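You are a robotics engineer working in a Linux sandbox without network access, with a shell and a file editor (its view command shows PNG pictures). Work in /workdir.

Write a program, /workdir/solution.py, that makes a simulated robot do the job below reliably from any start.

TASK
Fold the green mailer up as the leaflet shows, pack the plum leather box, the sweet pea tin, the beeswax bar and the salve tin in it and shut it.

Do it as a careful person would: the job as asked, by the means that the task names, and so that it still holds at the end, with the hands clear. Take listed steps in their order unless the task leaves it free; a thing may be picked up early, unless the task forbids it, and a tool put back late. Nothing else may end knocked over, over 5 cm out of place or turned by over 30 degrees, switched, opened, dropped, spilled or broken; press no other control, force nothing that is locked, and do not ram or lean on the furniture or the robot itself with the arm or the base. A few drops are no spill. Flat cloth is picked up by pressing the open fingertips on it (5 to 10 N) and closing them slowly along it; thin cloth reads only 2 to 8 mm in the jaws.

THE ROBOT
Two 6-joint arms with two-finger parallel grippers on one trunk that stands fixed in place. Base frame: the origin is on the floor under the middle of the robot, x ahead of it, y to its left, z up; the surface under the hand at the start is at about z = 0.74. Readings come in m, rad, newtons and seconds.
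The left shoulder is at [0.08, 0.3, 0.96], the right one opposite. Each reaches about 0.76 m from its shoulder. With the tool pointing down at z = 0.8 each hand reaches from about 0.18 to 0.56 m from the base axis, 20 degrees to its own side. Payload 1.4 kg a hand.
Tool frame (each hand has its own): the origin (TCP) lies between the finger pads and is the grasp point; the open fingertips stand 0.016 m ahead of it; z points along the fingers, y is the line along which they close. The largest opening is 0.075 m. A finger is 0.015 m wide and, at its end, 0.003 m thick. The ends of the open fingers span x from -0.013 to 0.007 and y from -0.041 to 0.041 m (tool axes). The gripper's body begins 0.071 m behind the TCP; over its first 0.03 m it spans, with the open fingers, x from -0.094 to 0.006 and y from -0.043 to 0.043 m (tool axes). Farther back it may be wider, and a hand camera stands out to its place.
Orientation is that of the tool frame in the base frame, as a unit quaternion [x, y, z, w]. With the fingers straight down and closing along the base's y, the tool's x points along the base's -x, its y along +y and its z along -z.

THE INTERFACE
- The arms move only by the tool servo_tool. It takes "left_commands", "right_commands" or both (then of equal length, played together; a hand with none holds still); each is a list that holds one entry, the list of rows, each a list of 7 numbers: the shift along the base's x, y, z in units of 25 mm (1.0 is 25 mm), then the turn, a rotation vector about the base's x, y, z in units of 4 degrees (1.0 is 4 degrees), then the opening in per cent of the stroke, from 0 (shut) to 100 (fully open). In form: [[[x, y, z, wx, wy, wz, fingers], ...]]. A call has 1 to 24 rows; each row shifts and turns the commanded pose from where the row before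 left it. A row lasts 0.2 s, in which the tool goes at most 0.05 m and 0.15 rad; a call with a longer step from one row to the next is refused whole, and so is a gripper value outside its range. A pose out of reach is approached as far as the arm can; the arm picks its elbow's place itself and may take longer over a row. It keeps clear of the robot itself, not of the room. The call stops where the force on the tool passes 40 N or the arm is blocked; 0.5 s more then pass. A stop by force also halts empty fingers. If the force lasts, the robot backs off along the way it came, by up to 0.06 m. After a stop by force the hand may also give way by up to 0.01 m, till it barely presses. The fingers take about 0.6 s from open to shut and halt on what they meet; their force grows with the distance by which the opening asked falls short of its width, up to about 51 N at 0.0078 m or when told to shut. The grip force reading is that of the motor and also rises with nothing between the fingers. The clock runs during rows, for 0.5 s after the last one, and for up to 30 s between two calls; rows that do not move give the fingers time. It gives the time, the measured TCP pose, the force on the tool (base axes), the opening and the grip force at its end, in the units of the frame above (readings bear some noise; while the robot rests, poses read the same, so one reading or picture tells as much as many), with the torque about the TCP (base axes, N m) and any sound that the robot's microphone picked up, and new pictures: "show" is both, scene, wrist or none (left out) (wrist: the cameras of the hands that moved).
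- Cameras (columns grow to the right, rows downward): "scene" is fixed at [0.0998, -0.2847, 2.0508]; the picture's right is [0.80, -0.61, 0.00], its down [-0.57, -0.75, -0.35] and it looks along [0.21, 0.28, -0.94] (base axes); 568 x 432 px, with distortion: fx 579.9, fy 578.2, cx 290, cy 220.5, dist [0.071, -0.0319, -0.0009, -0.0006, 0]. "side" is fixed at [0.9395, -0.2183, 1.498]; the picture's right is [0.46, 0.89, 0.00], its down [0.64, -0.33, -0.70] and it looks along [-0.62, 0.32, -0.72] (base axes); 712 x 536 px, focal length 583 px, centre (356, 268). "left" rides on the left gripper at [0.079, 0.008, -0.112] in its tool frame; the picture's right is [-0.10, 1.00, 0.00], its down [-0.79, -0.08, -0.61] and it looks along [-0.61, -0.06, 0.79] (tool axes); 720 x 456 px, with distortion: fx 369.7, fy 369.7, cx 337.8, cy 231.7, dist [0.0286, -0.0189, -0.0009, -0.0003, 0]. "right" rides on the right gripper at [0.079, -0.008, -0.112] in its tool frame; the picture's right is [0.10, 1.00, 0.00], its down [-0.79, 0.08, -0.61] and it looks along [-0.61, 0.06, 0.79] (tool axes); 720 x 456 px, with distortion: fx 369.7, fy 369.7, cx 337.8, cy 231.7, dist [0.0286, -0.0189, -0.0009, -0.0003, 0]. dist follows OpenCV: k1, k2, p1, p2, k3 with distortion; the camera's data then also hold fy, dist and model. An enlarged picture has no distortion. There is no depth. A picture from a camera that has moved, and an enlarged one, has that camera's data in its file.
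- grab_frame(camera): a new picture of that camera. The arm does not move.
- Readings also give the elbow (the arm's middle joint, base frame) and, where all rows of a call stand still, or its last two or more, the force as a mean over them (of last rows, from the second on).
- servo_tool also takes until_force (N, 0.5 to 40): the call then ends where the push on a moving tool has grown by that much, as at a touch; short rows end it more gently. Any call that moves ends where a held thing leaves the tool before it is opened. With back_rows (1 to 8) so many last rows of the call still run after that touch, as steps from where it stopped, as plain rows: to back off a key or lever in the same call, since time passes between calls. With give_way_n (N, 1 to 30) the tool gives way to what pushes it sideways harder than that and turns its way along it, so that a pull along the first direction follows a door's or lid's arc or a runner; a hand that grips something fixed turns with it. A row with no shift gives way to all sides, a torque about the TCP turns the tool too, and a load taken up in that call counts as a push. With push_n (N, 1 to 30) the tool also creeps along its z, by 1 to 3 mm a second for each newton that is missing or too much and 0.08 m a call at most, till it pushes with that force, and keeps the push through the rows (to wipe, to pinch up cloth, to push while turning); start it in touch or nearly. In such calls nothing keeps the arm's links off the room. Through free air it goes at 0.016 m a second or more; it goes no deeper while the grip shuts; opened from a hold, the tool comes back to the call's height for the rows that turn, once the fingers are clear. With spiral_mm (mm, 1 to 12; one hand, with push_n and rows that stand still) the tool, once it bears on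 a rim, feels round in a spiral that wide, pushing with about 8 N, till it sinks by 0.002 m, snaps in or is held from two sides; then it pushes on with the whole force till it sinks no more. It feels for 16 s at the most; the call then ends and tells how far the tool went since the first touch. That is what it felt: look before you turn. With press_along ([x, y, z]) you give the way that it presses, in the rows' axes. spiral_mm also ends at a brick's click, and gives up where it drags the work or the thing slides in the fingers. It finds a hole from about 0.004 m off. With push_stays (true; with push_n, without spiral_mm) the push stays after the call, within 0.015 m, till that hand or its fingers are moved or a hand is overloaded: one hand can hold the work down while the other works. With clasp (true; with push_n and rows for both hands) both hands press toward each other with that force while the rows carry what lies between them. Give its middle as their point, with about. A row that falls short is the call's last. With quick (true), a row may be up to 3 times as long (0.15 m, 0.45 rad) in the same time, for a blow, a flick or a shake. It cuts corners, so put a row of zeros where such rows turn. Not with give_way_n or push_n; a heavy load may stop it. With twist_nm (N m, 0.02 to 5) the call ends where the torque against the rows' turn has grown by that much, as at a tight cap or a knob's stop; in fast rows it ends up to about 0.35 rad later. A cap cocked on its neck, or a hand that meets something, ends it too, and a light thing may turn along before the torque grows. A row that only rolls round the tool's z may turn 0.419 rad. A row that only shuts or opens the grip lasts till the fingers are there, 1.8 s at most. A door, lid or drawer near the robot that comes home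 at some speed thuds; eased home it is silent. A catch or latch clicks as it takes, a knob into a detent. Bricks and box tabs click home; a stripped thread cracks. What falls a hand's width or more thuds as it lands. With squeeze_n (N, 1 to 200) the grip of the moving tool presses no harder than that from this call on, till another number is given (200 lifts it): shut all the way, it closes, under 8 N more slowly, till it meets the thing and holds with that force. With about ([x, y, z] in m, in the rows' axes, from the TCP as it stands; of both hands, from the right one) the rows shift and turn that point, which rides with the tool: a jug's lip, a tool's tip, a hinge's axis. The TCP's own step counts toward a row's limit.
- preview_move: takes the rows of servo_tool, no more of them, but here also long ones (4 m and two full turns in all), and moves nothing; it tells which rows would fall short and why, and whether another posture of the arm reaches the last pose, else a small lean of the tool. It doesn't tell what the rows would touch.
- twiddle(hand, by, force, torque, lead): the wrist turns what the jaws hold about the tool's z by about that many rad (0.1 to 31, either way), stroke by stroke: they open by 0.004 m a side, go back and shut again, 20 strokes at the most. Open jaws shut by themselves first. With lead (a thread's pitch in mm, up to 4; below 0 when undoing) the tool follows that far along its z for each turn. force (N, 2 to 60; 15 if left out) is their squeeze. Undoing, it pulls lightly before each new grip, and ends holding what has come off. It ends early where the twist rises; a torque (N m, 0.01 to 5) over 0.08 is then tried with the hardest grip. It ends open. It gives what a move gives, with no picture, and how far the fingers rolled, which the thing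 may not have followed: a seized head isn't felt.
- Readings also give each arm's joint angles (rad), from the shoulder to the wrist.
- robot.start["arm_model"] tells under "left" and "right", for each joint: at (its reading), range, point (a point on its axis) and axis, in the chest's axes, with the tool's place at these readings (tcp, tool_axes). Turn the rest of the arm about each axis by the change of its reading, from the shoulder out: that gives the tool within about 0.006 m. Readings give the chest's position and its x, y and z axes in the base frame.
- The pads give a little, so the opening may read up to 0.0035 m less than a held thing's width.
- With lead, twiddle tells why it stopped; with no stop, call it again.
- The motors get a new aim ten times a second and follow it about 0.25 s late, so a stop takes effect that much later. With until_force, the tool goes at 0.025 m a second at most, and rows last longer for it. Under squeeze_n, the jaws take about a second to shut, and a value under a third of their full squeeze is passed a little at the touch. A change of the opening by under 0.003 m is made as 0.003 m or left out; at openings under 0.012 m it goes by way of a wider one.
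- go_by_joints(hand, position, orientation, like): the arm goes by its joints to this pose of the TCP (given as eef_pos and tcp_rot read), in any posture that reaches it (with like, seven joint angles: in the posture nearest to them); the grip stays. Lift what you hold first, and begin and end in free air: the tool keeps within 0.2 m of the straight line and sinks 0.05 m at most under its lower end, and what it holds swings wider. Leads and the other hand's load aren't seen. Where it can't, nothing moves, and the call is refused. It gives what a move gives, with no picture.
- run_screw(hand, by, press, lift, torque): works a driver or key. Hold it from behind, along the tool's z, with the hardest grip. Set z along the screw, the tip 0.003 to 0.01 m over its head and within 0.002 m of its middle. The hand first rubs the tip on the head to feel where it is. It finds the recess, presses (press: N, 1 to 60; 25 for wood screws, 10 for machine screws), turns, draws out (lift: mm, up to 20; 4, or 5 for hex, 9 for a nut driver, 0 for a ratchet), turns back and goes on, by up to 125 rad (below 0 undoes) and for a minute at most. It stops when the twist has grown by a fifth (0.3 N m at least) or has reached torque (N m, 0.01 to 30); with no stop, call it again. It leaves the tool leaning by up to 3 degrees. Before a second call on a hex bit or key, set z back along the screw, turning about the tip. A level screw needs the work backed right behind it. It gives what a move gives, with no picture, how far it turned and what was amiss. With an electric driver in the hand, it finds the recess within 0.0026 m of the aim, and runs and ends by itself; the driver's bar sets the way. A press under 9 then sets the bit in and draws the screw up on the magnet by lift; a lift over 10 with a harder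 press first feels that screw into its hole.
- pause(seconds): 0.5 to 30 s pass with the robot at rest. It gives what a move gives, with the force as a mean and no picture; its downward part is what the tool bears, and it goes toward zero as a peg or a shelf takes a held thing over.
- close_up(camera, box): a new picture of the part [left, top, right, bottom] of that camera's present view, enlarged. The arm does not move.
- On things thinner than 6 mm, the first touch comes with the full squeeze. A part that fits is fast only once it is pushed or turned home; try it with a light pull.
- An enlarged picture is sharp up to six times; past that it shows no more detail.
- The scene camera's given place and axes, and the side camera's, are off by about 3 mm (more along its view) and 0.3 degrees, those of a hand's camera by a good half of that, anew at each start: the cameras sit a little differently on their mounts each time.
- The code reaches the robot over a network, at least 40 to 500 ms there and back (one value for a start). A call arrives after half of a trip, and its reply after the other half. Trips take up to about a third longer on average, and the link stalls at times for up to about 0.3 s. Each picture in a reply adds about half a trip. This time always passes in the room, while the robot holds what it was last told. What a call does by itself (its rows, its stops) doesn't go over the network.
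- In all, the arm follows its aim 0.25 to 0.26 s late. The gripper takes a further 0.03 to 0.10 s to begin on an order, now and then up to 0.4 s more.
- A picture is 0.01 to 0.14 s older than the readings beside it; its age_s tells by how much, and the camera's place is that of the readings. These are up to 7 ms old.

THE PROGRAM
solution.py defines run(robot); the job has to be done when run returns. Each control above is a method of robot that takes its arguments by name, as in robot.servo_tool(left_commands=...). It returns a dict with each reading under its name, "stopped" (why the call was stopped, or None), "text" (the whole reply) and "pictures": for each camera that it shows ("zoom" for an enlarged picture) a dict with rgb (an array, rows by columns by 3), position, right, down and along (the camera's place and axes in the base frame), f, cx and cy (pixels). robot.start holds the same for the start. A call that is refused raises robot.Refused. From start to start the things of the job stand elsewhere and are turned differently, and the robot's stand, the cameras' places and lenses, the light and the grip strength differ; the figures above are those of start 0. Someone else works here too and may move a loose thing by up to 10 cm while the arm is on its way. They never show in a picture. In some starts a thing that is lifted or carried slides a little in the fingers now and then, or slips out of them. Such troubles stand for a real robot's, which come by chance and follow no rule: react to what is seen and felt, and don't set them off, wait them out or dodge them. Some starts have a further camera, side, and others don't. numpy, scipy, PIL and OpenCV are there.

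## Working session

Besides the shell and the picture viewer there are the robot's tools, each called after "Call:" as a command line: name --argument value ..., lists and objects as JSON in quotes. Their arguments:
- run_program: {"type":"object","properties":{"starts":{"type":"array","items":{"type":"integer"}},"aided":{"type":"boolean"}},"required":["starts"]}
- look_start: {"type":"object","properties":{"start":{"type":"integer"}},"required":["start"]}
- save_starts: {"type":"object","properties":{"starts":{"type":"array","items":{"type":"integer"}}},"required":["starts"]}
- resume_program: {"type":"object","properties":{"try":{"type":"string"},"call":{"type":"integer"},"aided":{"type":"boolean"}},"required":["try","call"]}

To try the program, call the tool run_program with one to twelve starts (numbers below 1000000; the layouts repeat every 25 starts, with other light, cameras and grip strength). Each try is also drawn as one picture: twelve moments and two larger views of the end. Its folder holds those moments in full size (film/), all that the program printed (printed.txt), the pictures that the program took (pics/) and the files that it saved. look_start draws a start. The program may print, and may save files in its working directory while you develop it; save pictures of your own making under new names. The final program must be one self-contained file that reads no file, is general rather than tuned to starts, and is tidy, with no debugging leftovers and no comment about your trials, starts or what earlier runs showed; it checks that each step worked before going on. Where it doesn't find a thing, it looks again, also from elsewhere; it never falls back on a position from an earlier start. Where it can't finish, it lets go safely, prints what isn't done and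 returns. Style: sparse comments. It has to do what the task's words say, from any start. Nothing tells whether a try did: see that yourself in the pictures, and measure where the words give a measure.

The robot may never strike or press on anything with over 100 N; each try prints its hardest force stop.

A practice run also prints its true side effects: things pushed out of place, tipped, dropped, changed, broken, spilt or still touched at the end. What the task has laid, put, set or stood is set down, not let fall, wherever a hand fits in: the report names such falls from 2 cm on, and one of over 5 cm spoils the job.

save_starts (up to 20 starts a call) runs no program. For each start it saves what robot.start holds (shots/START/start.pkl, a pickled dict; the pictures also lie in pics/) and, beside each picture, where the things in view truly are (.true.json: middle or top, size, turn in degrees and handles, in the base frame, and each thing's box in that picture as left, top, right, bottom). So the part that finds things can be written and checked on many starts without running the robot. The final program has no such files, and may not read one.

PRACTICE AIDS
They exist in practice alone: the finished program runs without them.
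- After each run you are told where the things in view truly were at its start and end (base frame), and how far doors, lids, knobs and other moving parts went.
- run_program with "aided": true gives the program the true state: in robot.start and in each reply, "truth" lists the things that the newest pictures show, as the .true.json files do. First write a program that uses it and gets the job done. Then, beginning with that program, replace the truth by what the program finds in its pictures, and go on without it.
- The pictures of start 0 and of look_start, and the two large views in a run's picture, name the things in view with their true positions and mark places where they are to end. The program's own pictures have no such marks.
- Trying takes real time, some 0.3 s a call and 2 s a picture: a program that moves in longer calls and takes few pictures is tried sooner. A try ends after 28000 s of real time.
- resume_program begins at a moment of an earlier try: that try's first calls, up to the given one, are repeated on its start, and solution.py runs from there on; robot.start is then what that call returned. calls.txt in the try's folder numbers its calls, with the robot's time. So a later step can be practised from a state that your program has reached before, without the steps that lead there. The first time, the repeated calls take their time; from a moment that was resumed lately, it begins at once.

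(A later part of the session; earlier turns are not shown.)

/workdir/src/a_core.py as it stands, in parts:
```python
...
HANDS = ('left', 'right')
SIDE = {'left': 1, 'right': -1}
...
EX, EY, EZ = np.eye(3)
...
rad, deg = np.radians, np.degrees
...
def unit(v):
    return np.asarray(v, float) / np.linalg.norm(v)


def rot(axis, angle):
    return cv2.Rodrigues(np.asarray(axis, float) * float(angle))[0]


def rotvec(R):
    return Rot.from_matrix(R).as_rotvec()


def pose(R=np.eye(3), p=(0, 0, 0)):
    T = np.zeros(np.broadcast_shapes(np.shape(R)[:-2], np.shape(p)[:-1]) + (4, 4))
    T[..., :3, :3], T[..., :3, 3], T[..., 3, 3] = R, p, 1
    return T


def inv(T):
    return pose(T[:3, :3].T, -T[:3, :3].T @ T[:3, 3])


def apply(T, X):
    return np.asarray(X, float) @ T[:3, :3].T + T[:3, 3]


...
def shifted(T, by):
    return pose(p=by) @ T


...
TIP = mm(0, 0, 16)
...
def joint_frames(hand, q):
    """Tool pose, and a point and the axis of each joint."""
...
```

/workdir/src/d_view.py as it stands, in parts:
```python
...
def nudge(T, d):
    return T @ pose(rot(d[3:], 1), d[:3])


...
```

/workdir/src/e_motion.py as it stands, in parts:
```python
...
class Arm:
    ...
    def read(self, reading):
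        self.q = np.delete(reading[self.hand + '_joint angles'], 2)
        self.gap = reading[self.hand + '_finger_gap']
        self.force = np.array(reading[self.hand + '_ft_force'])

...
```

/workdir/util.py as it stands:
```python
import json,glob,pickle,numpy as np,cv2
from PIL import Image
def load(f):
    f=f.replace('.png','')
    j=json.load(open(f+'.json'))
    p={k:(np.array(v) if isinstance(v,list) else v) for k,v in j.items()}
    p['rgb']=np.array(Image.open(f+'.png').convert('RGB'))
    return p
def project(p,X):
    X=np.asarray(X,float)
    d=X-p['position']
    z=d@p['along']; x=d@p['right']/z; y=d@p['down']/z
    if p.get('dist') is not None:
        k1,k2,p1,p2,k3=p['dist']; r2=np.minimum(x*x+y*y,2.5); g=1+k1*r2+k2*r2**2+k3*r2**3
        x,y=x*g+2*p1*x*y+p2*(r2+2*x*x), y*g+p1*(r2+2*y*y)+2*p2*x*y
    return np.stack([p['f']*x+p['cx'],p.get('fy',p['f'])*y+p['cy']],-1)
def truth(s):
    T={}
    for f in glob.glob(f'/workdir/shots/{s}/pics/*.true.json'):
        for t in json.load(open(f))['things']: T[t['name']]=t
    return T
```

View /workdir/pics/a.png

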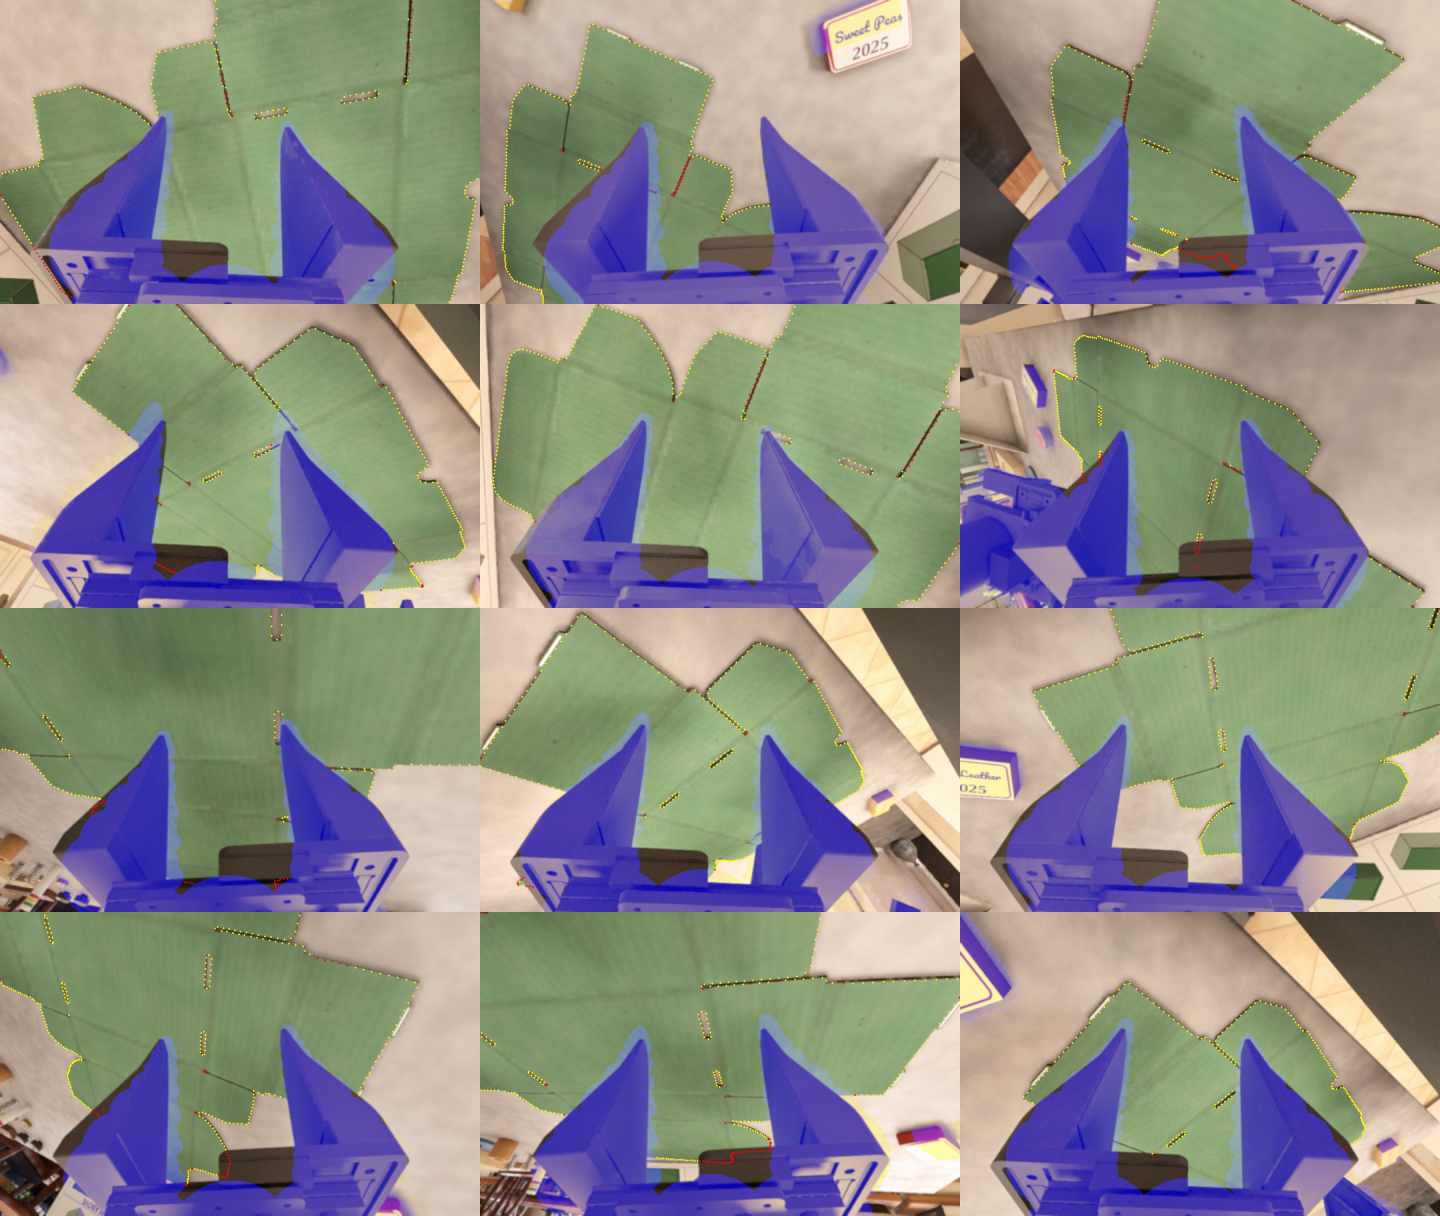

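```bash
cd /workdir; cat > cal4.py <<'EOF'
from dev import *
from scipy.optimize import least_squares
D=pickle.load(open('cal3.pkl','rb'))
def grav(hand,q):
    T,p,a=joint_frames(hand,q)
    m=((1.4,p[1:3].mean(0),1),(1.0,p[2:4].mean(0),2),(0.45,p[4],3),(0.9,apply(T,(-0.03,0,-0.09)),5))
    return np.array([sum(np.cross(c-p[j],-9.81*k*EZ)@a[j] for k,c,last in m if j<=last) for j in range(6)])
for st,d in D.items():
    for r in d['rows']:
        r['g']=grav(r['hand'],r['q']); r['F']=inv(joint_frames(r['hand'],r['q'])[0])@r['given']
def chain(hand,q,dl):
    T,p,a=joint_frames(hand,q)
    # link length errors: upper arm, forearm
    return shifted(T,dl[0]*unit(p[2]-p[1])+dl[1]*unit(p[3]-p[2])+dl[2]*unit(p[4]-p[3]))
def fit(st,use,verbose=True):
    d=D[st]; sizes=dict(off=6,cam=6,flex=6,back=6,gain=6,link=3,base=6)
    sig=dict(off=.1,cam=np.array([.003]*3+[.005]*3),flex=.05,back=.02,gain=.03,link=.005,base=np.array([.004]*3+[.01]*3))
    idx={};n=3
    for h in HANDS:
        for k in use: idx[h,k]=slice(n,n+sizes[k]); n+=sizes[k]
    def errs(x):
        G=d['M']@pose(rot(EZ,x[2]),(x[0],x[1],0))@inv(d['M']);E=[]
        for r in d['rows']:
            h=r['hand'];g=lambda k:x[idx[h,k]] if k in use else np.zeros(sizes[k])
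            q=r['q']+g('off')+g('flex')*r['g']+g('back')*np.where(np.abs(r['g'])>.25,np.sign(r['g']),-r['way'])+g('gain')*(r['q']-[0,.5,1.5,1,1.57,0])
            B=pose(p=(.06,.3*SIDE[h],.96))
            T=nudge(B,g('base'))@inv(B)@nudge(chain(h,q,g('link'))@r['F'],g('cam'))
            e=inv(G@r['T'])@T; E.append(np.r_[e[:3,3],rotvec(e[:3,:3])])
        return np.array(E)
    W=[np.linalg.inv(np.linalg.cholesky(r['P']+np.diag([4e-4]*3+[1e-3]*3)**2)) for r in d['rows']]
    def res(x):
        E=errs(x)
        return np.r_[np.concatenate([w@e for w,e in zip(W,E)]),x[:3]/[.0005,.0005,.006],np.concatenate([x[idx[h,k]]/sig[k] for h in HANDS for k in use])]
    s=least_squares(res,np.zeros(n),loss='soft_l1',f_scale=2,max_nfev=12,x_scale=.01)
    E=errs(s.x); tip=np.array([e[:3]+np.cross(e[3:],(inv(r['F'])@(*TIP,1))[:3]) for e,r in zip(E,d['rows'])])
    print(st,use,'cost %.0f'%s.cost,'tip rms',(np.sqrt((tip**2).mean(0))*1000).round(2),'ang',deg(np.sqrt((E[:,3:]**2).mean(0))).round(2),'M',(s.x[:3]*[1e3,1e3,57]).round(1))
    if verbose:
        for k in use: print('     ',k,*[(s.x[idx[h,k]]*1000).round(1) for h in HANDS])
if __name__=='__main__':
  for st in (3,16):
    fit(st,['off','cam'])
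    for k in ('flex','back','gain','link','base'): fit(st,['off','cam',k],False)
    fit(st,['off','cam','flex','back','gain','link','base'])
EOF
time python cal4.py
```

```text
3 ['off', 'cam'] cost 689 tip rms [1.07 1.3  1.02] ang [0.3  0.23 0.24] M [ 10.8 -12.3  -2.2]
      off [ 32.   -6.1   0.4 -75.5 -28.9 -22.6] [-31.6   8.4   2.1  16.7  21.  -66. ]
      cam [ 3.3  0.5  0.7  2.1 -8.7 16.6] [ -7.2  -0.8   3.6  -3.2  39.9 -46. ]
3 ['off', 'cam', 'flex'] cost 531 tip rms [1.01 1.06 0.78] ang [0.29 0.2  0.22] M [  9.7 -11.   -2. ]
3 ['off', 'cam', 'back'] cost 550 tip rms [1.01 1.08 0.8 ] ang [0.27 0.19 0.18] M [ 11.6 -13.   -2.2]
3 ['off', 'cam', 'gain'] cost 500 tip rms [0.86 1.01 0.71] ang [0.3  0.17 0.23] M [ 10.2 -10.5  -1.9]
3 ['off', 'cam', 'link'] cost 680 tip rms [1.21 1.16 1.16] ang [0.3  0.22 0.25] M [ 8.3 -7.1 -1.4]
3 ['off', 'cam', 'base'] cost 373 tip rms [0.91 1.03 0.73] ang [0.23 0.15 0.26] M [ 0.1 -0.1 -0.2]
3 ['off', 'cam', 'flex', 'back', 'gain', 'link', 'base'] cost 202 tip rms [0.55 0.54 0.53] ang [0.16 0.14 0.12] M [-0.3  0.  -0.1]
      off [ -2.4  -8.6  -6.5 -44.3 -33.2 -23. ] [ -3.5   3.7   3.6  10.8   7.4 -71.1]
      cam [  3.7   0.9  -2.1   2.7 -10.   13.8] [ -8.3  -0.9   1.4  -2.6  40.9 -48.7]
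      flex [-0.   2.7 -4.5  9.8  7.5  5.5] [0.  0.8 3.2 5.4 7.1 2.4]
      back [ 2.2 -8.2 -6.2  1.7  1.5  1.5] [2.8 3.6 3.5 2.6 1.4 1.4]
      gain [-4.6 -4.2  5.7 -0.6  2.2  0.7] [ 4.1 -0.7 -0.  -3.9 -4.8 -3.1]
      link [-2.3 -6.2 -0.8] [-2.7  0.6  1.4]
      base [-14.5   1.  -10.2   4.  -12.6   2.2] [  6.2  10.2   2.1  -2.  -21.7  -3.1]
16 ['off', 'cam'] cost 554 tip rms [1.1  1.16 0.93] ang [0.29 0.29 0.21] M [-2.6  1.5  0.4]
      off [  3.9  -3.   10.7  -4.4  14.4 -23.1] [ -6.1  -3.4  15.4 -13.6 -21.9   7.1]
      cam [-0.5  1.7  1.6 -4.6 -1.1  3.3] [ 0.7 -0.7  1.3 -0.   5.2 -2.5]
16 ['off', 'cam', 'flex'] cost 415 tip rms [0.99 0.99 0.81] ang [0.26 0.23 0.2 ] M [-2.3  1.6  0.4]
16 ['off', 'cam', 'back'] cost 302 tip rms [0.81 0.8  0.74] ang [0.27 0.24 0.14] M [-1.1  1.3  0.3]
16 ['off', 'cam', 'gain'] cost 397 tip rms [0.92 0.89 0.89] ang [0.26 0.22 0.22] M [-1.7  1.   0.3]
16 ['off', 'cam', 'link'] cost 520 tip rms [1.02 1.01 0.88] ang [0.29 0.29 0.21] M [-1.8  0.5  0.2]
16 ['off', 'cam', 'base'] cost 435 tip rms [0.99 0.9  0.83] ang [0.26 0.22 0.23] M [-0.1  0.   0.2]
16 ['off', 'cam', 'flex', 'back', 'gain', 'link', 'base'] cost 127 tip rms [0.55 0.46 0.43] ang [0.18 0.14 0.09] M [-0.   0.   0.1]
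      off [  5.4  -2.8  -3.2   6.9  12.7 -33.4] [-10.3   9.5   6.8  -5.  -34.    5.9]
      cam [-0.7  1.7  1.1 -4.1  0.3 -5.2] [ 0.3 -0.8  0.1  1.   0.5 -0.1]
      flex [ 0.   1.9  1.8  5.5 -5.5 -5.9] [  0.   -0.   -1.    8.1 -12.5   9.5]
      back [ 2.6 -0.6 -0.6  1.4  2.5  1.7] [3.  1.9 1.3 1.6 1.6 1.4]
      gain [-0.2 -7.4  0.5 -7.4 -7.5 -0.6] [  0.1  -2.8  -2.9   2.3 -11.7  -0. ]
      link [-0.8 -0.1  1. ] [ 0.9 -2.  -1.3]
      base [  3.7  -1.7  -0.8   0.  -17.8  -0.3] [ -0.6   0.5  -5.2  -5.9 -16.7  -0.4]
real	0m59.895s
user	1m12.516s
sys	0m0.064s
```

```bash
cd /workdir; python - <<'EOF'
import re
s=open('cal4.py').read()
s=s.replace("""        for k in use: idx[h,k]=slice(n,n+sizes[k]); n+=sizes[k]""","""        for k in use:
            if h=='right' and k in common: idx[h,k]=idx['left',k]
            else: idx[h,k]=slice(n,n+sizes[k]); n+=sizes[k]""")
s=s.replace("def fit(st,use,verbose=True):","def fit(st,use,verbose=True,common=('trunk','flex','back')):")
s=s.replace("base=6)","base=6,trunk=6)").replace("base=np.array([.004]*3+[.01]*3))","base=np.array([.004]*3+[.01]*3),trunk=np.array([.01]*3+[.03]*3))")
s=s.replace("T=nudge(B,g('base'))","C=pose(p=(0,0,.96));T=nudge(C,g('trunk'))@inv(C)@nudge(B,g('base'))")
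s=s.replace("np.concatenate([w@e for w,e in zip(W,E)])","rob(np.concatenate([w@e for w,e in zip(W,E)]))").replace("loss='soft_l1',f_scale=2,","")
s=s.replace("cam=np.array([.003]*3+[.005]*3)","cam=np.array([.0017]*3+[.0035]*3)")
s=s.replace("def chain","rob=lambda r:np.sign(r)*np.sqrt(8*(np.sqrt(1+r*r/4)-1))\ndef chain")
s=s[:s.index("if __name__")]+"""if __name__=='__main__':
  for st in map(int,sys.argv[1:]):
    fit(st,['off','cam','trunk'],False)
    fit(st,['off','cam','trunk','back'],False)
    fit(st,['off','cam','trunk','back','flex'])
    fit(st,['off','cam','trunk','back','flex','gain'],False)
    fit(st,['off','cam','trunk','back','flex','link'],False)
    fit(st,['off','cam','base','back','flex'],False)
"""
open('cal4.py','w').write(s)
EOF
(python cal4.py 3 5 > /tmp/a.txt &) ; python cal4.py 16 8 > /tmp/b.txt; sleep 15; cat /tmp/a.txt /tmp/b.txt
```

```text
3 ['off', 'cam', 'trunk'] cost 473 tip rms [0.89 1.11 0.83] ang [0.28 0.22 0.28] M [ 0.  -0.  -0.1]
3 ['off', 'cam', 'trunk', 'back'] cost 304 tip rms [0.88 0.81 0.71] ang [0.2  0.18 0.18] M [ 0.  -0.  -0.1]
3 ['off', 'cam', 'trunk', 'back', 'flex'] cost 219 tip rms [0.66 0.65 0.69] ang [0.18 0.16 0.11] M [ 0.  -0.  -0.1]
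      off [ 38.9  20.7 -16.7 -67.4 -34.3 -33.1] [ -37.3   26.7   -4.2   18.6    7.6 -125.8]
      cam [ 1.5 -0.9  1.2  4.6 -1.9 -0.1] [-0.8 -1.9  3.2 -1.8  4.8 -1.4]
      trunk [ -7.4   2.9  -1.4   1.5 -26.9  38.6] [ -7.4   2.9  -1.4   1.5 -26.9  38.6]
      back [ 2.4  0.9 -0.4  1.9  1.6  1.2] [ 2.4  0.9 -0.4  1.9  1.6  1.2]
      flex [ 0.   0.4  1.3 10.6 16.1 -3.3] [ 0.   0.4  1.3 10.6 16.1 -3.3]
3 ['off', 'cam', 'trunk', 'back', 'flex', 'gain'] cost 190 tip rms [0.63 0.57 0.54] ang [0.19 0.16 0.11] M [ 0.  -0.  -0.1]
3 ['off', 'cam', 'trunk', 'back', 'flex', 'link'] cost 186 tip rms [0.65 0.5  0.53] ang [0.18 0.16 0.11] M [ 0.  -0.  -0.1]
3 ['off', 'cam', 'base', 'back', 'flex'] cost 173 tip rms [0.63 0.57 0.51] ang [0.16 0.12 0.12] M [ 0.2 -0.1 -0.3]
5 ['off', 'cam', 'trunk'] cost 516 tip rms [1.28 1.04 0.95] ang [0.28 0.37 0.28] M [-0. -0. -0.]
5 ['off', 'cam', 'trunk', 'back'] cost 258 tip rms [0.94 0.67 0.72] ang [0.19 0.27 0.15] M [-0. -0. -0.]
5 ['off', 'cam', 'trunk', 'back', 'flex'] cost 176 tip rms [0.76 0.55 0.67] ang [0.17 0.23 0.12] M [-0. -0. -0.]
      off [  9.4  20.8 -16.3   2.4 -29.8  21.9] [ -0.8  13.1  -2.8  37.   35.  -20.3]
      cam [-0.5  0.5  0.7  3.6 -0.6 -2.8] [-1.   1.7  0.2 -0.3 -3.8 -3.1]
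      trunk [  6.    2.1  -4.1   1.8 -24.2  13.8] [  6.    2.1  -4.1   1.8 -24.2  13.8]
      back [ 2.7  0.7 -0.4  2.5  1.3  1.6] [ 2.7  0.7 -0.4  2.5  1.3  1.6]
      flex [ 0.   0.3  2.9  6.7 13.  -6.2] [ 0.   0.3  2.9  6.7 13.  -6.2]
5 ['off', 'cam', 'trunk', 'back', 'flex', 'gain'] cost 162 tip rms [0.7  0.54 0.64] ang [0.18 0.23 0.12] M [-0. -0. -0.]
5 ['off', 'cam', 'trunk', 'back', 'flex', 'link'] cost 166 tip rms [0.65 0.52 0.67] ang [0.17 0.23 0.12] M [-0. -0. -0.]
5 ['off', 'cam', 'base', 'back', 'flex'] cost 175 tip rms [0.73 0.55 0.68] ang [0.18 0.23 0.12] M [-0.2 -0.1  0. ]
16 ['off', 'cam', 'trunk'] cost 466 tip rms [0.96 0.88 0.78] ang [0.24 0.26 0.26] M [-0.  0.  0.]
16 ['off', 'cam', 'trunk', 'back'] cost 209 tip rms [0.62 0.63 0.57] ang [0.2  0.17 0.12] M [-0.  0.  0.]
16 ['off', 'cam', 'trunk', 'back', 'flex'] cost 146 tip rms [0.56 0.51 0.47] ang [0.18 0.15 0.09] M [-0.  0.  0.]
      off [ -2.6  17.6  -4.8   4.5  12.2 -28.2] [ -1.1  17.8  -4.8  -9.3 -32.4   7.4]
      cam [-0.3  1.4  1.1 -3.  -2.7 -0.7] [ 0.5 -1.2  1.1  3.9  1.   0.4]
      trunk [  0.4  -0.4  -2.2  -1.5 -21.7  -9.1] [  0.4  -0.4  -2.2  -1.5 -21.7  -9.1]
      back [ 2.8  0.7 -0.2  1.7  1.8  1.7] [ 2.8  0.7 -0.2  1.7  1.8  1.7]
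      flex [ -0.    0.1   2.    8.4  12.3 -16.6] [ -0.    0.1   2.    8.4  12.3 -16.6]
16 ['off', 'cam', 'trunk', 'back', 'flex', 'gain'] cost 137 tip rms [0.55 0.49 0.48] ang [0.17 0.14 0.1 ] M [-0.  0.  0.]
16 ['off', 'cam', 'trunk', 'back', 'flex', 'link'] cost 146 tip rms [0.55 0.51 0.47] ang [0.18 0.15 0.09] M [-0.  0.  0.]
16 ['off', 'cam', 'base', 'back', 'flex'] cost 146 tip rms [0.56 0.52 0.46] ang [0.18 0.14 0.09] M [-0.   0.   0.1]
8 ['off', 'cam', 'trunk'] cost 549 tip rms [0.82 1.21 0.94] ang [0.32 0.27 0.31] M [-0.  -0.   0.1]
8 ['off', 'cam', 'trunk', 'back'] cost 254 tip rms [0.64 0.68 0.6 ] ang [0.2  0.22 0.15] M [-0.  -0.   0.1]
8 ['off', 'cam', 'trunk', 'back', 'flex'] cost 205 tip rms [0.61 0.59 0.54] ang [0.18 0.18 0.14] M [-0.  -0.   0.1]
      off [ -9.6  24.   -5.3  45.    4.9 -44.2] [  3.9  13.5   2.3  -1.8 -41.3  -2.9]
      cam [ 0.6 -0.6  4.1  2.  -0.1 -0.6] [-1.6 -0.8  4.8 -1.9 -0.8 -0. ]
      trunk [  4.7   1.1  -4.8  -2.4 -22.2 -18.7] [  4.7   1.1  -4.8  -2.4 -22.2 -18.7]
      back [ 3.1  0.7 -0.1  2.7  2.5  2.8] [ 3.1  0.7 -0.1  2.7  2.5  2.8]
      flex [ -0.    0.1  -0.3   9.5  14.7 -31.9] [ -0.    0.1  -0.3   9.5  14.7 -31.9]
8 ['off', 'cam', 'trunk', 'back', 'flex', 'gain'] cost 194 tip rms [0.56 0.57 0.55] ang [0.18 0.18 0.14] M [-0.  -0.   0.1]
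8 ['off', 'cam', 'trunk', 'back', 'flex', 'link'] cost 191 tip rms [0.54 0.59 0.53] ang [0.18 0.18 0.14] M [-0.  -0.   0.1]
8 ['off', 'cam', 'base', 'back', 'flex'] cost 204 tip rms [0.62 0.6  0.56] ang [0.18 0.17 0.13] M [-0.1  0.   0.3]
```

```bash
cd /workdir; cat > cal5.py <<'EOF'
from dev import *
def grav(hand,q):
    T,p,a=joint_frames(hand,q)
    m=((1.4,p[1:3].mean(0),1),(1.0,p[2:4].mean(0),2),(0.45,p[4],3),(0.9,apply(T,(-0.03,0,-0.09)),5))
    return np.array([sum(np.cross(c-p[j],-9.81*k*EZ)@a[j] for k,c,last in m if j<=last) for j in range(6)])
for st in (3,5,16,8):
    D=pickle.load(open(f'runs/023_start{st}/data.pkl','rb'))
    for h in HANDS:
        R=[d for d in D if d['h']==h and len(d['rows'])>2 and len(d['rows'])<24]
        E=np.array([d['cmd']-d['q'] for d in R])*1000; W=np.array([d['way'] for d in R]); G=np.array([grav(h,d['q']) for d in R])
        V=np.array([np.abs(d['wanted']-d['before'])/len(d['rows'])/.2 for d in R])
        line=[]
        for j in range(6):
            ok=np.abs(W[:,j])==1
            A=np.c_[W[:,j],W[:,j]*np.abs(G[:,j]),G[:,j],np.ones(len(R))][ok]
            if j==0: A=A[:,[0,3]]
            c=np.linalg.lstsq(A,E[ok,j],rcond=None)[0]
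            line.append(f"{c.round(1).tolist()} r{(E[ok,j]-A@c).std():.1f}/{np.sqrt(np.mean([(d['wanted']-d['q'])[j]**2 for d in R]))*1000:.1f}")
        print(st,h[0],len(R),*line)
    if st==16:
        for j in (1,2,3):
            o=np.argsort(G[:,j]*W[:,j]); print(j,[(round(G[i,j],1),int(W[i,j]),round(V[i,j],2),round(E[i,j])) for i in o])
EOF
python cal5.py | sed 's/np.float64//g'
```

```text
3 l 29 [6.3, -0.1] r4.5/4.6 [13.4, 1.3, -1.3, 7.8] r4.4/5.8 [3.5, 3.7, -5.3, 15.0] r6.7/8.9 [23.3, -1.0, -1.3, 2.8] r11.5/15.5 [21.5, -4.5, -2.2, 1.6] r6.9/9.9 [29.5, -6.3, -34.8, -0.6] r16.7/24.8
3 r 29 [5.6, -1.2] r3.4/3.8 [9.0, 1.8, -0.3, -1.0] r4.5/6.2 [-5.0, 5.6, -2.4, 7.9] r7.7/8.6 [28.3, -5.1, -1.5, -0.4] r11.2/18.9 [15.5, 40.2, -3.1, -1.5] r9.5/15.2 [41.4, -265.5, -7.5, 0.8] r12.8/26.2
5 l 29 [5.8, 0.5] r2.0/2.3 [18.6, 0.7, -0.3, 2.3] r3.4/4.2 [-3.1, 5.3, 4.1, -20.0] r5.8/8.4 [24.7, 3.1, -19.0, -2.8] r15.8/24.4 [20.0, 21.0, -22.6, -1.9] r12.3/18.9 [24.9, 18.9, 55.1, -0.8] r11.3/18.6
5 r 29 [7.2, 1.3] r1.7/2.1 [11.9, 1.4, 0.3, -4.9] r3.7/5.0 [6.1, 2.9, -1.1, 1.9] r6.1/7.7 [8.0, 69.2, 23.8, 0.8] r16.0/28.1 [23.7, 0.7, -22.0, 0.4] r9.9/16.2 [26.7, 86.9, 15.2, -5.9] r12.2/22.8
16 l 29 [5.0, -0.3] r2.3/3.1 [3.4, 2.4, 1.0, -10.7] r3.2/4.2 [-12.2, 8.3, -3.8, 8.3] r6.7/10.8 [19.5, 1.7, -18.9, 0.5] r11.0/17.0 [18.8, 42.2, 4.0, -0.7] r9.0/17.3 [28.2, 21.5, 88.4, 6.4] r14.2/23.4
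16 r 29 [6.7, 0.3] r2.2/2.3 [7.0, 1.8, 0.1, -2.4] r5.3/5.8 [1.0, 3.9, 2.7, -8.4] r7.1/7.5 [20.9, 31.7, -1.8, 0.4] r18.4/28.1 [20.7, 13.9, -23.7, -0.7] r11.0/17.5 [22.0, 145.5, 107.7, 1.1] r12.7/20.8
1 [((9.0), -1, (0.1), -17), ((8.7), -1, (0.22), -25), ((8.1), -1, (0.21), -27), ((7.7), -1, (0.52), -36), ((7.2), -1, (0.18), -19), ((6.9), -1, (0.17), -19), ((6.7), -1, (0.05), -25), ((5.9), -1, (0.02), -12), ((5.8), -1, (0.13), -18), ((5.1), -1, (0.39), -20), ((3.4), -1, (0.43), -16), ((5.3), 1, (0.09), 17), ((6.5), 1, (0.21), 15), ((7.0), 1, (0.06), 22), ((7.4), 1, (0.3), 8), ((8.1), 1, (0.01), 20), ((8.5), 1, (0.05), 18), ((8.6), 1, (0.19), 25), ((8.8), 1, (0.01), 21), ((8.8), 1, (0.1), 27), ((9.2), 1, (0.08), 18), ((9.5), 1, (0.11), 25), ((9.9), 1, (0.08), 20), ((10.0), 1, (0.24), 27), ((10.6), 1, (0.23), 21), ((10.8), 1, (0.18), 36), ((11.2), 1, (0.52), 19), ((11.2), 1, (0.11), 31), ((11.8), 1, (0.15), 21)]
2 [((4.9), -1, (0.22), -2), ((4.5), -1, (0.11), -13), ((4.3), -1, (0.64), -25), ((4.3), -1, (0.83), -1), ((4.3), -1, (0.2), -26), ((4.3), -1, (0.04), -12), ((4.3), -1, (0.07), -24), ((4.2), -1, (0.39), -13), ((4.2), -1, (0.5), -16), ((4.1), -1, (0.27), -20), ((4.1), -1, (0.19), -13), ((3.9), -1, (0.32), -13), ((3.8), -1, (0.08), -18), ((3.0), -1, (0.37), -14), ((2.7), -1, (0.19), -5), ((3.1), 1, (0.08), 11), ((3.1), 1, (0.9), 26), ((3.2), 1, (0.16), 1), ((3.5), 1, (1.06), 27), ((3.6), 1, (0.31), 17), ((3.7), 1, (0.33), 12), ((3.7), 1, (0.05), 14), ((3.8), 1, (0.43), 17), ((3.9), 1, (0.41), 18), ((3.9), 1, (0.22), 12), ((3.9), 1, (0.02), 13), ((4.1), 1, (0.28), 17), ((4.2), 1, (0.35), 31), ((4.3), 1, (0.07), 21)]
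3 [((1.2), -1, (0.69), -42), ((1.0), -1, (0.86), -100), ((0.8), -1, (0.38), -57), ((0.8), -1, (0.48), -32), ((0.5), -1, (0.32), -50), ((0.5), -1, (0.01), -18), ((0.5), -1, (0.13), -23), ((-0.4), 1, (0.05), 10), ((-0.3), 1, (0.1), 22), ((-0.2), 1, (0.59), 8), ((-0.2), 1, (0.84), 66), ((-0.2), 1, (0.34), 37), ((-0.2), 1, (0.03), 9), ((-0.1), 1, (0.11), 17), ((0.1), -1, (0.12), -22), ((0.1), -1, (0.18), -23), ((0.0), -1, (0.03), -8), ((-0.0), 1, (0.31), 34), ((0.0), 1, (0.35), 33), ((0.0), 1, (0.5), 35), ((0.0), 1, (0.12), 20), ((-0.1), -1, (0.19), -9), ((0.1), 1, (0.13), 21), ((-0.2), -1, (0.03), -28), ((-0.2), -1, (0.65), -72), ((-0.2), -1, (0.16), -23), ((0.3), 1, (0.48), 36), ((-0.4), -1, (0.17), -26), ((-0.5), -1, (0.13), -18)]
8 l 29 [6.4, -0.5] r3.2/3.3 [-7.6, 3.5, 1.1, -12.6] r5.5/6.0 [-43.3, 14.5, -10.6, 40.3] r8.3/12.3 [21.7, 13.0, -4.1, -2.1] r15.0/21.8 [30.2, -33.6, -24.0, 1.5] r11.3/17.2 [25.0, 175.3, -39.9, 4.4] r11.7/25.4
8 r 29 [5.7, -1.1] r2.6/3.2 [5.8, 2.5, -1.6, 8.5] r5.2/6.3 [7.3, 2.7, -5.1, 17.4] r4.8/6.6 [19.9, 25.3, 9.1, 1.0] r13.6/19.4 [17.8, 26.5, -15.6, -3.6] r10.7/15.6 [27.8, 173.0, 73.6, 2.0] r13.9/25.9
```

```bash
cd /workdir; cat > cal6.py <<'EOF'
exec(open('cal5.py').read().split('for st in')[0])
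from scipy.optimize import least_squares
for st in (3,5,16,8):
    R=[]
    for f in glob.glob(f'runs/02[0-3]_start{st}/data.pkl'):
        R+=[d for d in pickle.load(open(f,'rb')) if len(d['rows'])<24 and not np.any(d['push'])]
    E=np.array([d['cmd']-d['q'] for d in R])*1000; W=np.array([d['way'] for d in R]); G=np.array([grav(d['h'],d['q']) for d in R])
    V=np.array([np.abs(d['wanted']-d['before'])/len(d['rows'])/.2 for d in R]); N=np.array([len(d['rows']) for d in R])
    mv=np.array([np.abs(d['q']-d['before']) for d in R])
    print(st,len(R))
    for j in range(6):
        ok=(np.abs(W[:,j])==1)&(mv[:,j]>.003)
        A=np.c_[W[:,j],W[:,j]*np.abs(G[:,j])*(0<j<5),W[:,j]*V[:,j]*(N>2),G[:,j]*(0<j<5)][ok]
        c=least_squares(lambda c:np.r_[A@c-E[ok,j],.01*c],np.zeros(4),loss='soft_l1',f_scale=3).x
        r=E[ok,j]-A@c; slow=V[ok,j]*(N[ok]>2)<.1
        print('   ',j,c.round(1),'rms %.1f slow %.1f'%(r.std(),r[slow].std()),slow.sum(),'mean slow',(E[ok,j]*W[ok,j])[slow].mean().round(1))
EOF
python cal6.py
```

```text
3 126
    0 [5.5 0.  1.2 0. ] rms 3.8 slow 3.1 68 mean slow 5.7
    1 [ 7.1  1.8  7.9 -0.4] rms 5.9 slow 6.6 57 mean slow 22.8
    2 [-0.6  4.5  3.2 -0.8] rms 7.6 slow 7.8 55 mean slow 16.7
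    3 [17.2 -3.7 42.2 -0.7] rms 8.9 slow 8.0 53 mean slow 17.5
    4 [ 8.8  7.8 68.4 -5.9] rms 4.7 slow 3.4 54 mean slow 12.1
    5 [ 8.9  0.  60.   0. ] rms 9.4 slow 6.0 32 mean slow 9.6
5 92
    0 [ 6.7  0.  -3.4  0. ] rms 2.4 slow 2.2 42 mean slow 6.5
    1 [11.9  1.3  8.3 -0.2] rms 4.2 slow 4.1 39 mean slow 25.6
    2 [ 0.3  3.7  9.6 -0.5] rms 7.5 slow 8.9 34 mean slow 18.0
    3 [ 7.  12.  71.8  2.3] rms 8.9 slow 7.8 38 mean slow 14.3
    4 [ 9.8  6.4 66.5 -7.5] rms 5.7 slow 6.1 32 mean slow 12.9
    5 [ 8.4  0.  58.9  0. ] rms 7.8 slow 3.0 21 mean slow 10.3
16 101
    0 [ 6.5  0.  -4.4  0. ] rms 2.1 slow 1.5 43 mean slow 6.5
    1 [10.1  1.4  4.3 -0.2] rms 4.9 slow 4.9 41 mean slow 23.9
    2 [ 6.   1.6 15.6 -0.4] rms 9.8 slow 11.9 34 mean slow 14.2
    3 [10.9  0.4 63.2 -1.9] rms 9.9 slow 6.6 42 mean slow 12.7
    4 [11.1 11.6 62.1 -8. ] rms 5.3 slow 5.1 39 mean slow 15.4
    5 [ 7.8  0.  62.9  0. ] rms 8.7 slow 3.1 26 mean slow 10.0
8 70
    0 [ 6.3  0.  -1.9  0. ] rms 2.9 slow 2.6 38 mean slow 6.4
    1 [ 8.3  1.9  4.6 -0.3] rms 5.4 slow 3.6 27 mean slow 25.4
    2 [-0.5  3.4 19.8 -0.8] rms 6.6 slow 5.9 14 mean slow 13.1
    3 [ 7.9  7.  78.4  0.6] rms 7.6 slow 5.7 30 mean slow 13.7
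    4 [ 8.3 10.5 71.8 -2.4] rms 4.3 slow 3.1 28 mean slow 13.6
    5 [11.3  0.  59.7  0. ] rms 10.6 slow 3.0 15 mean slow 11.8
```

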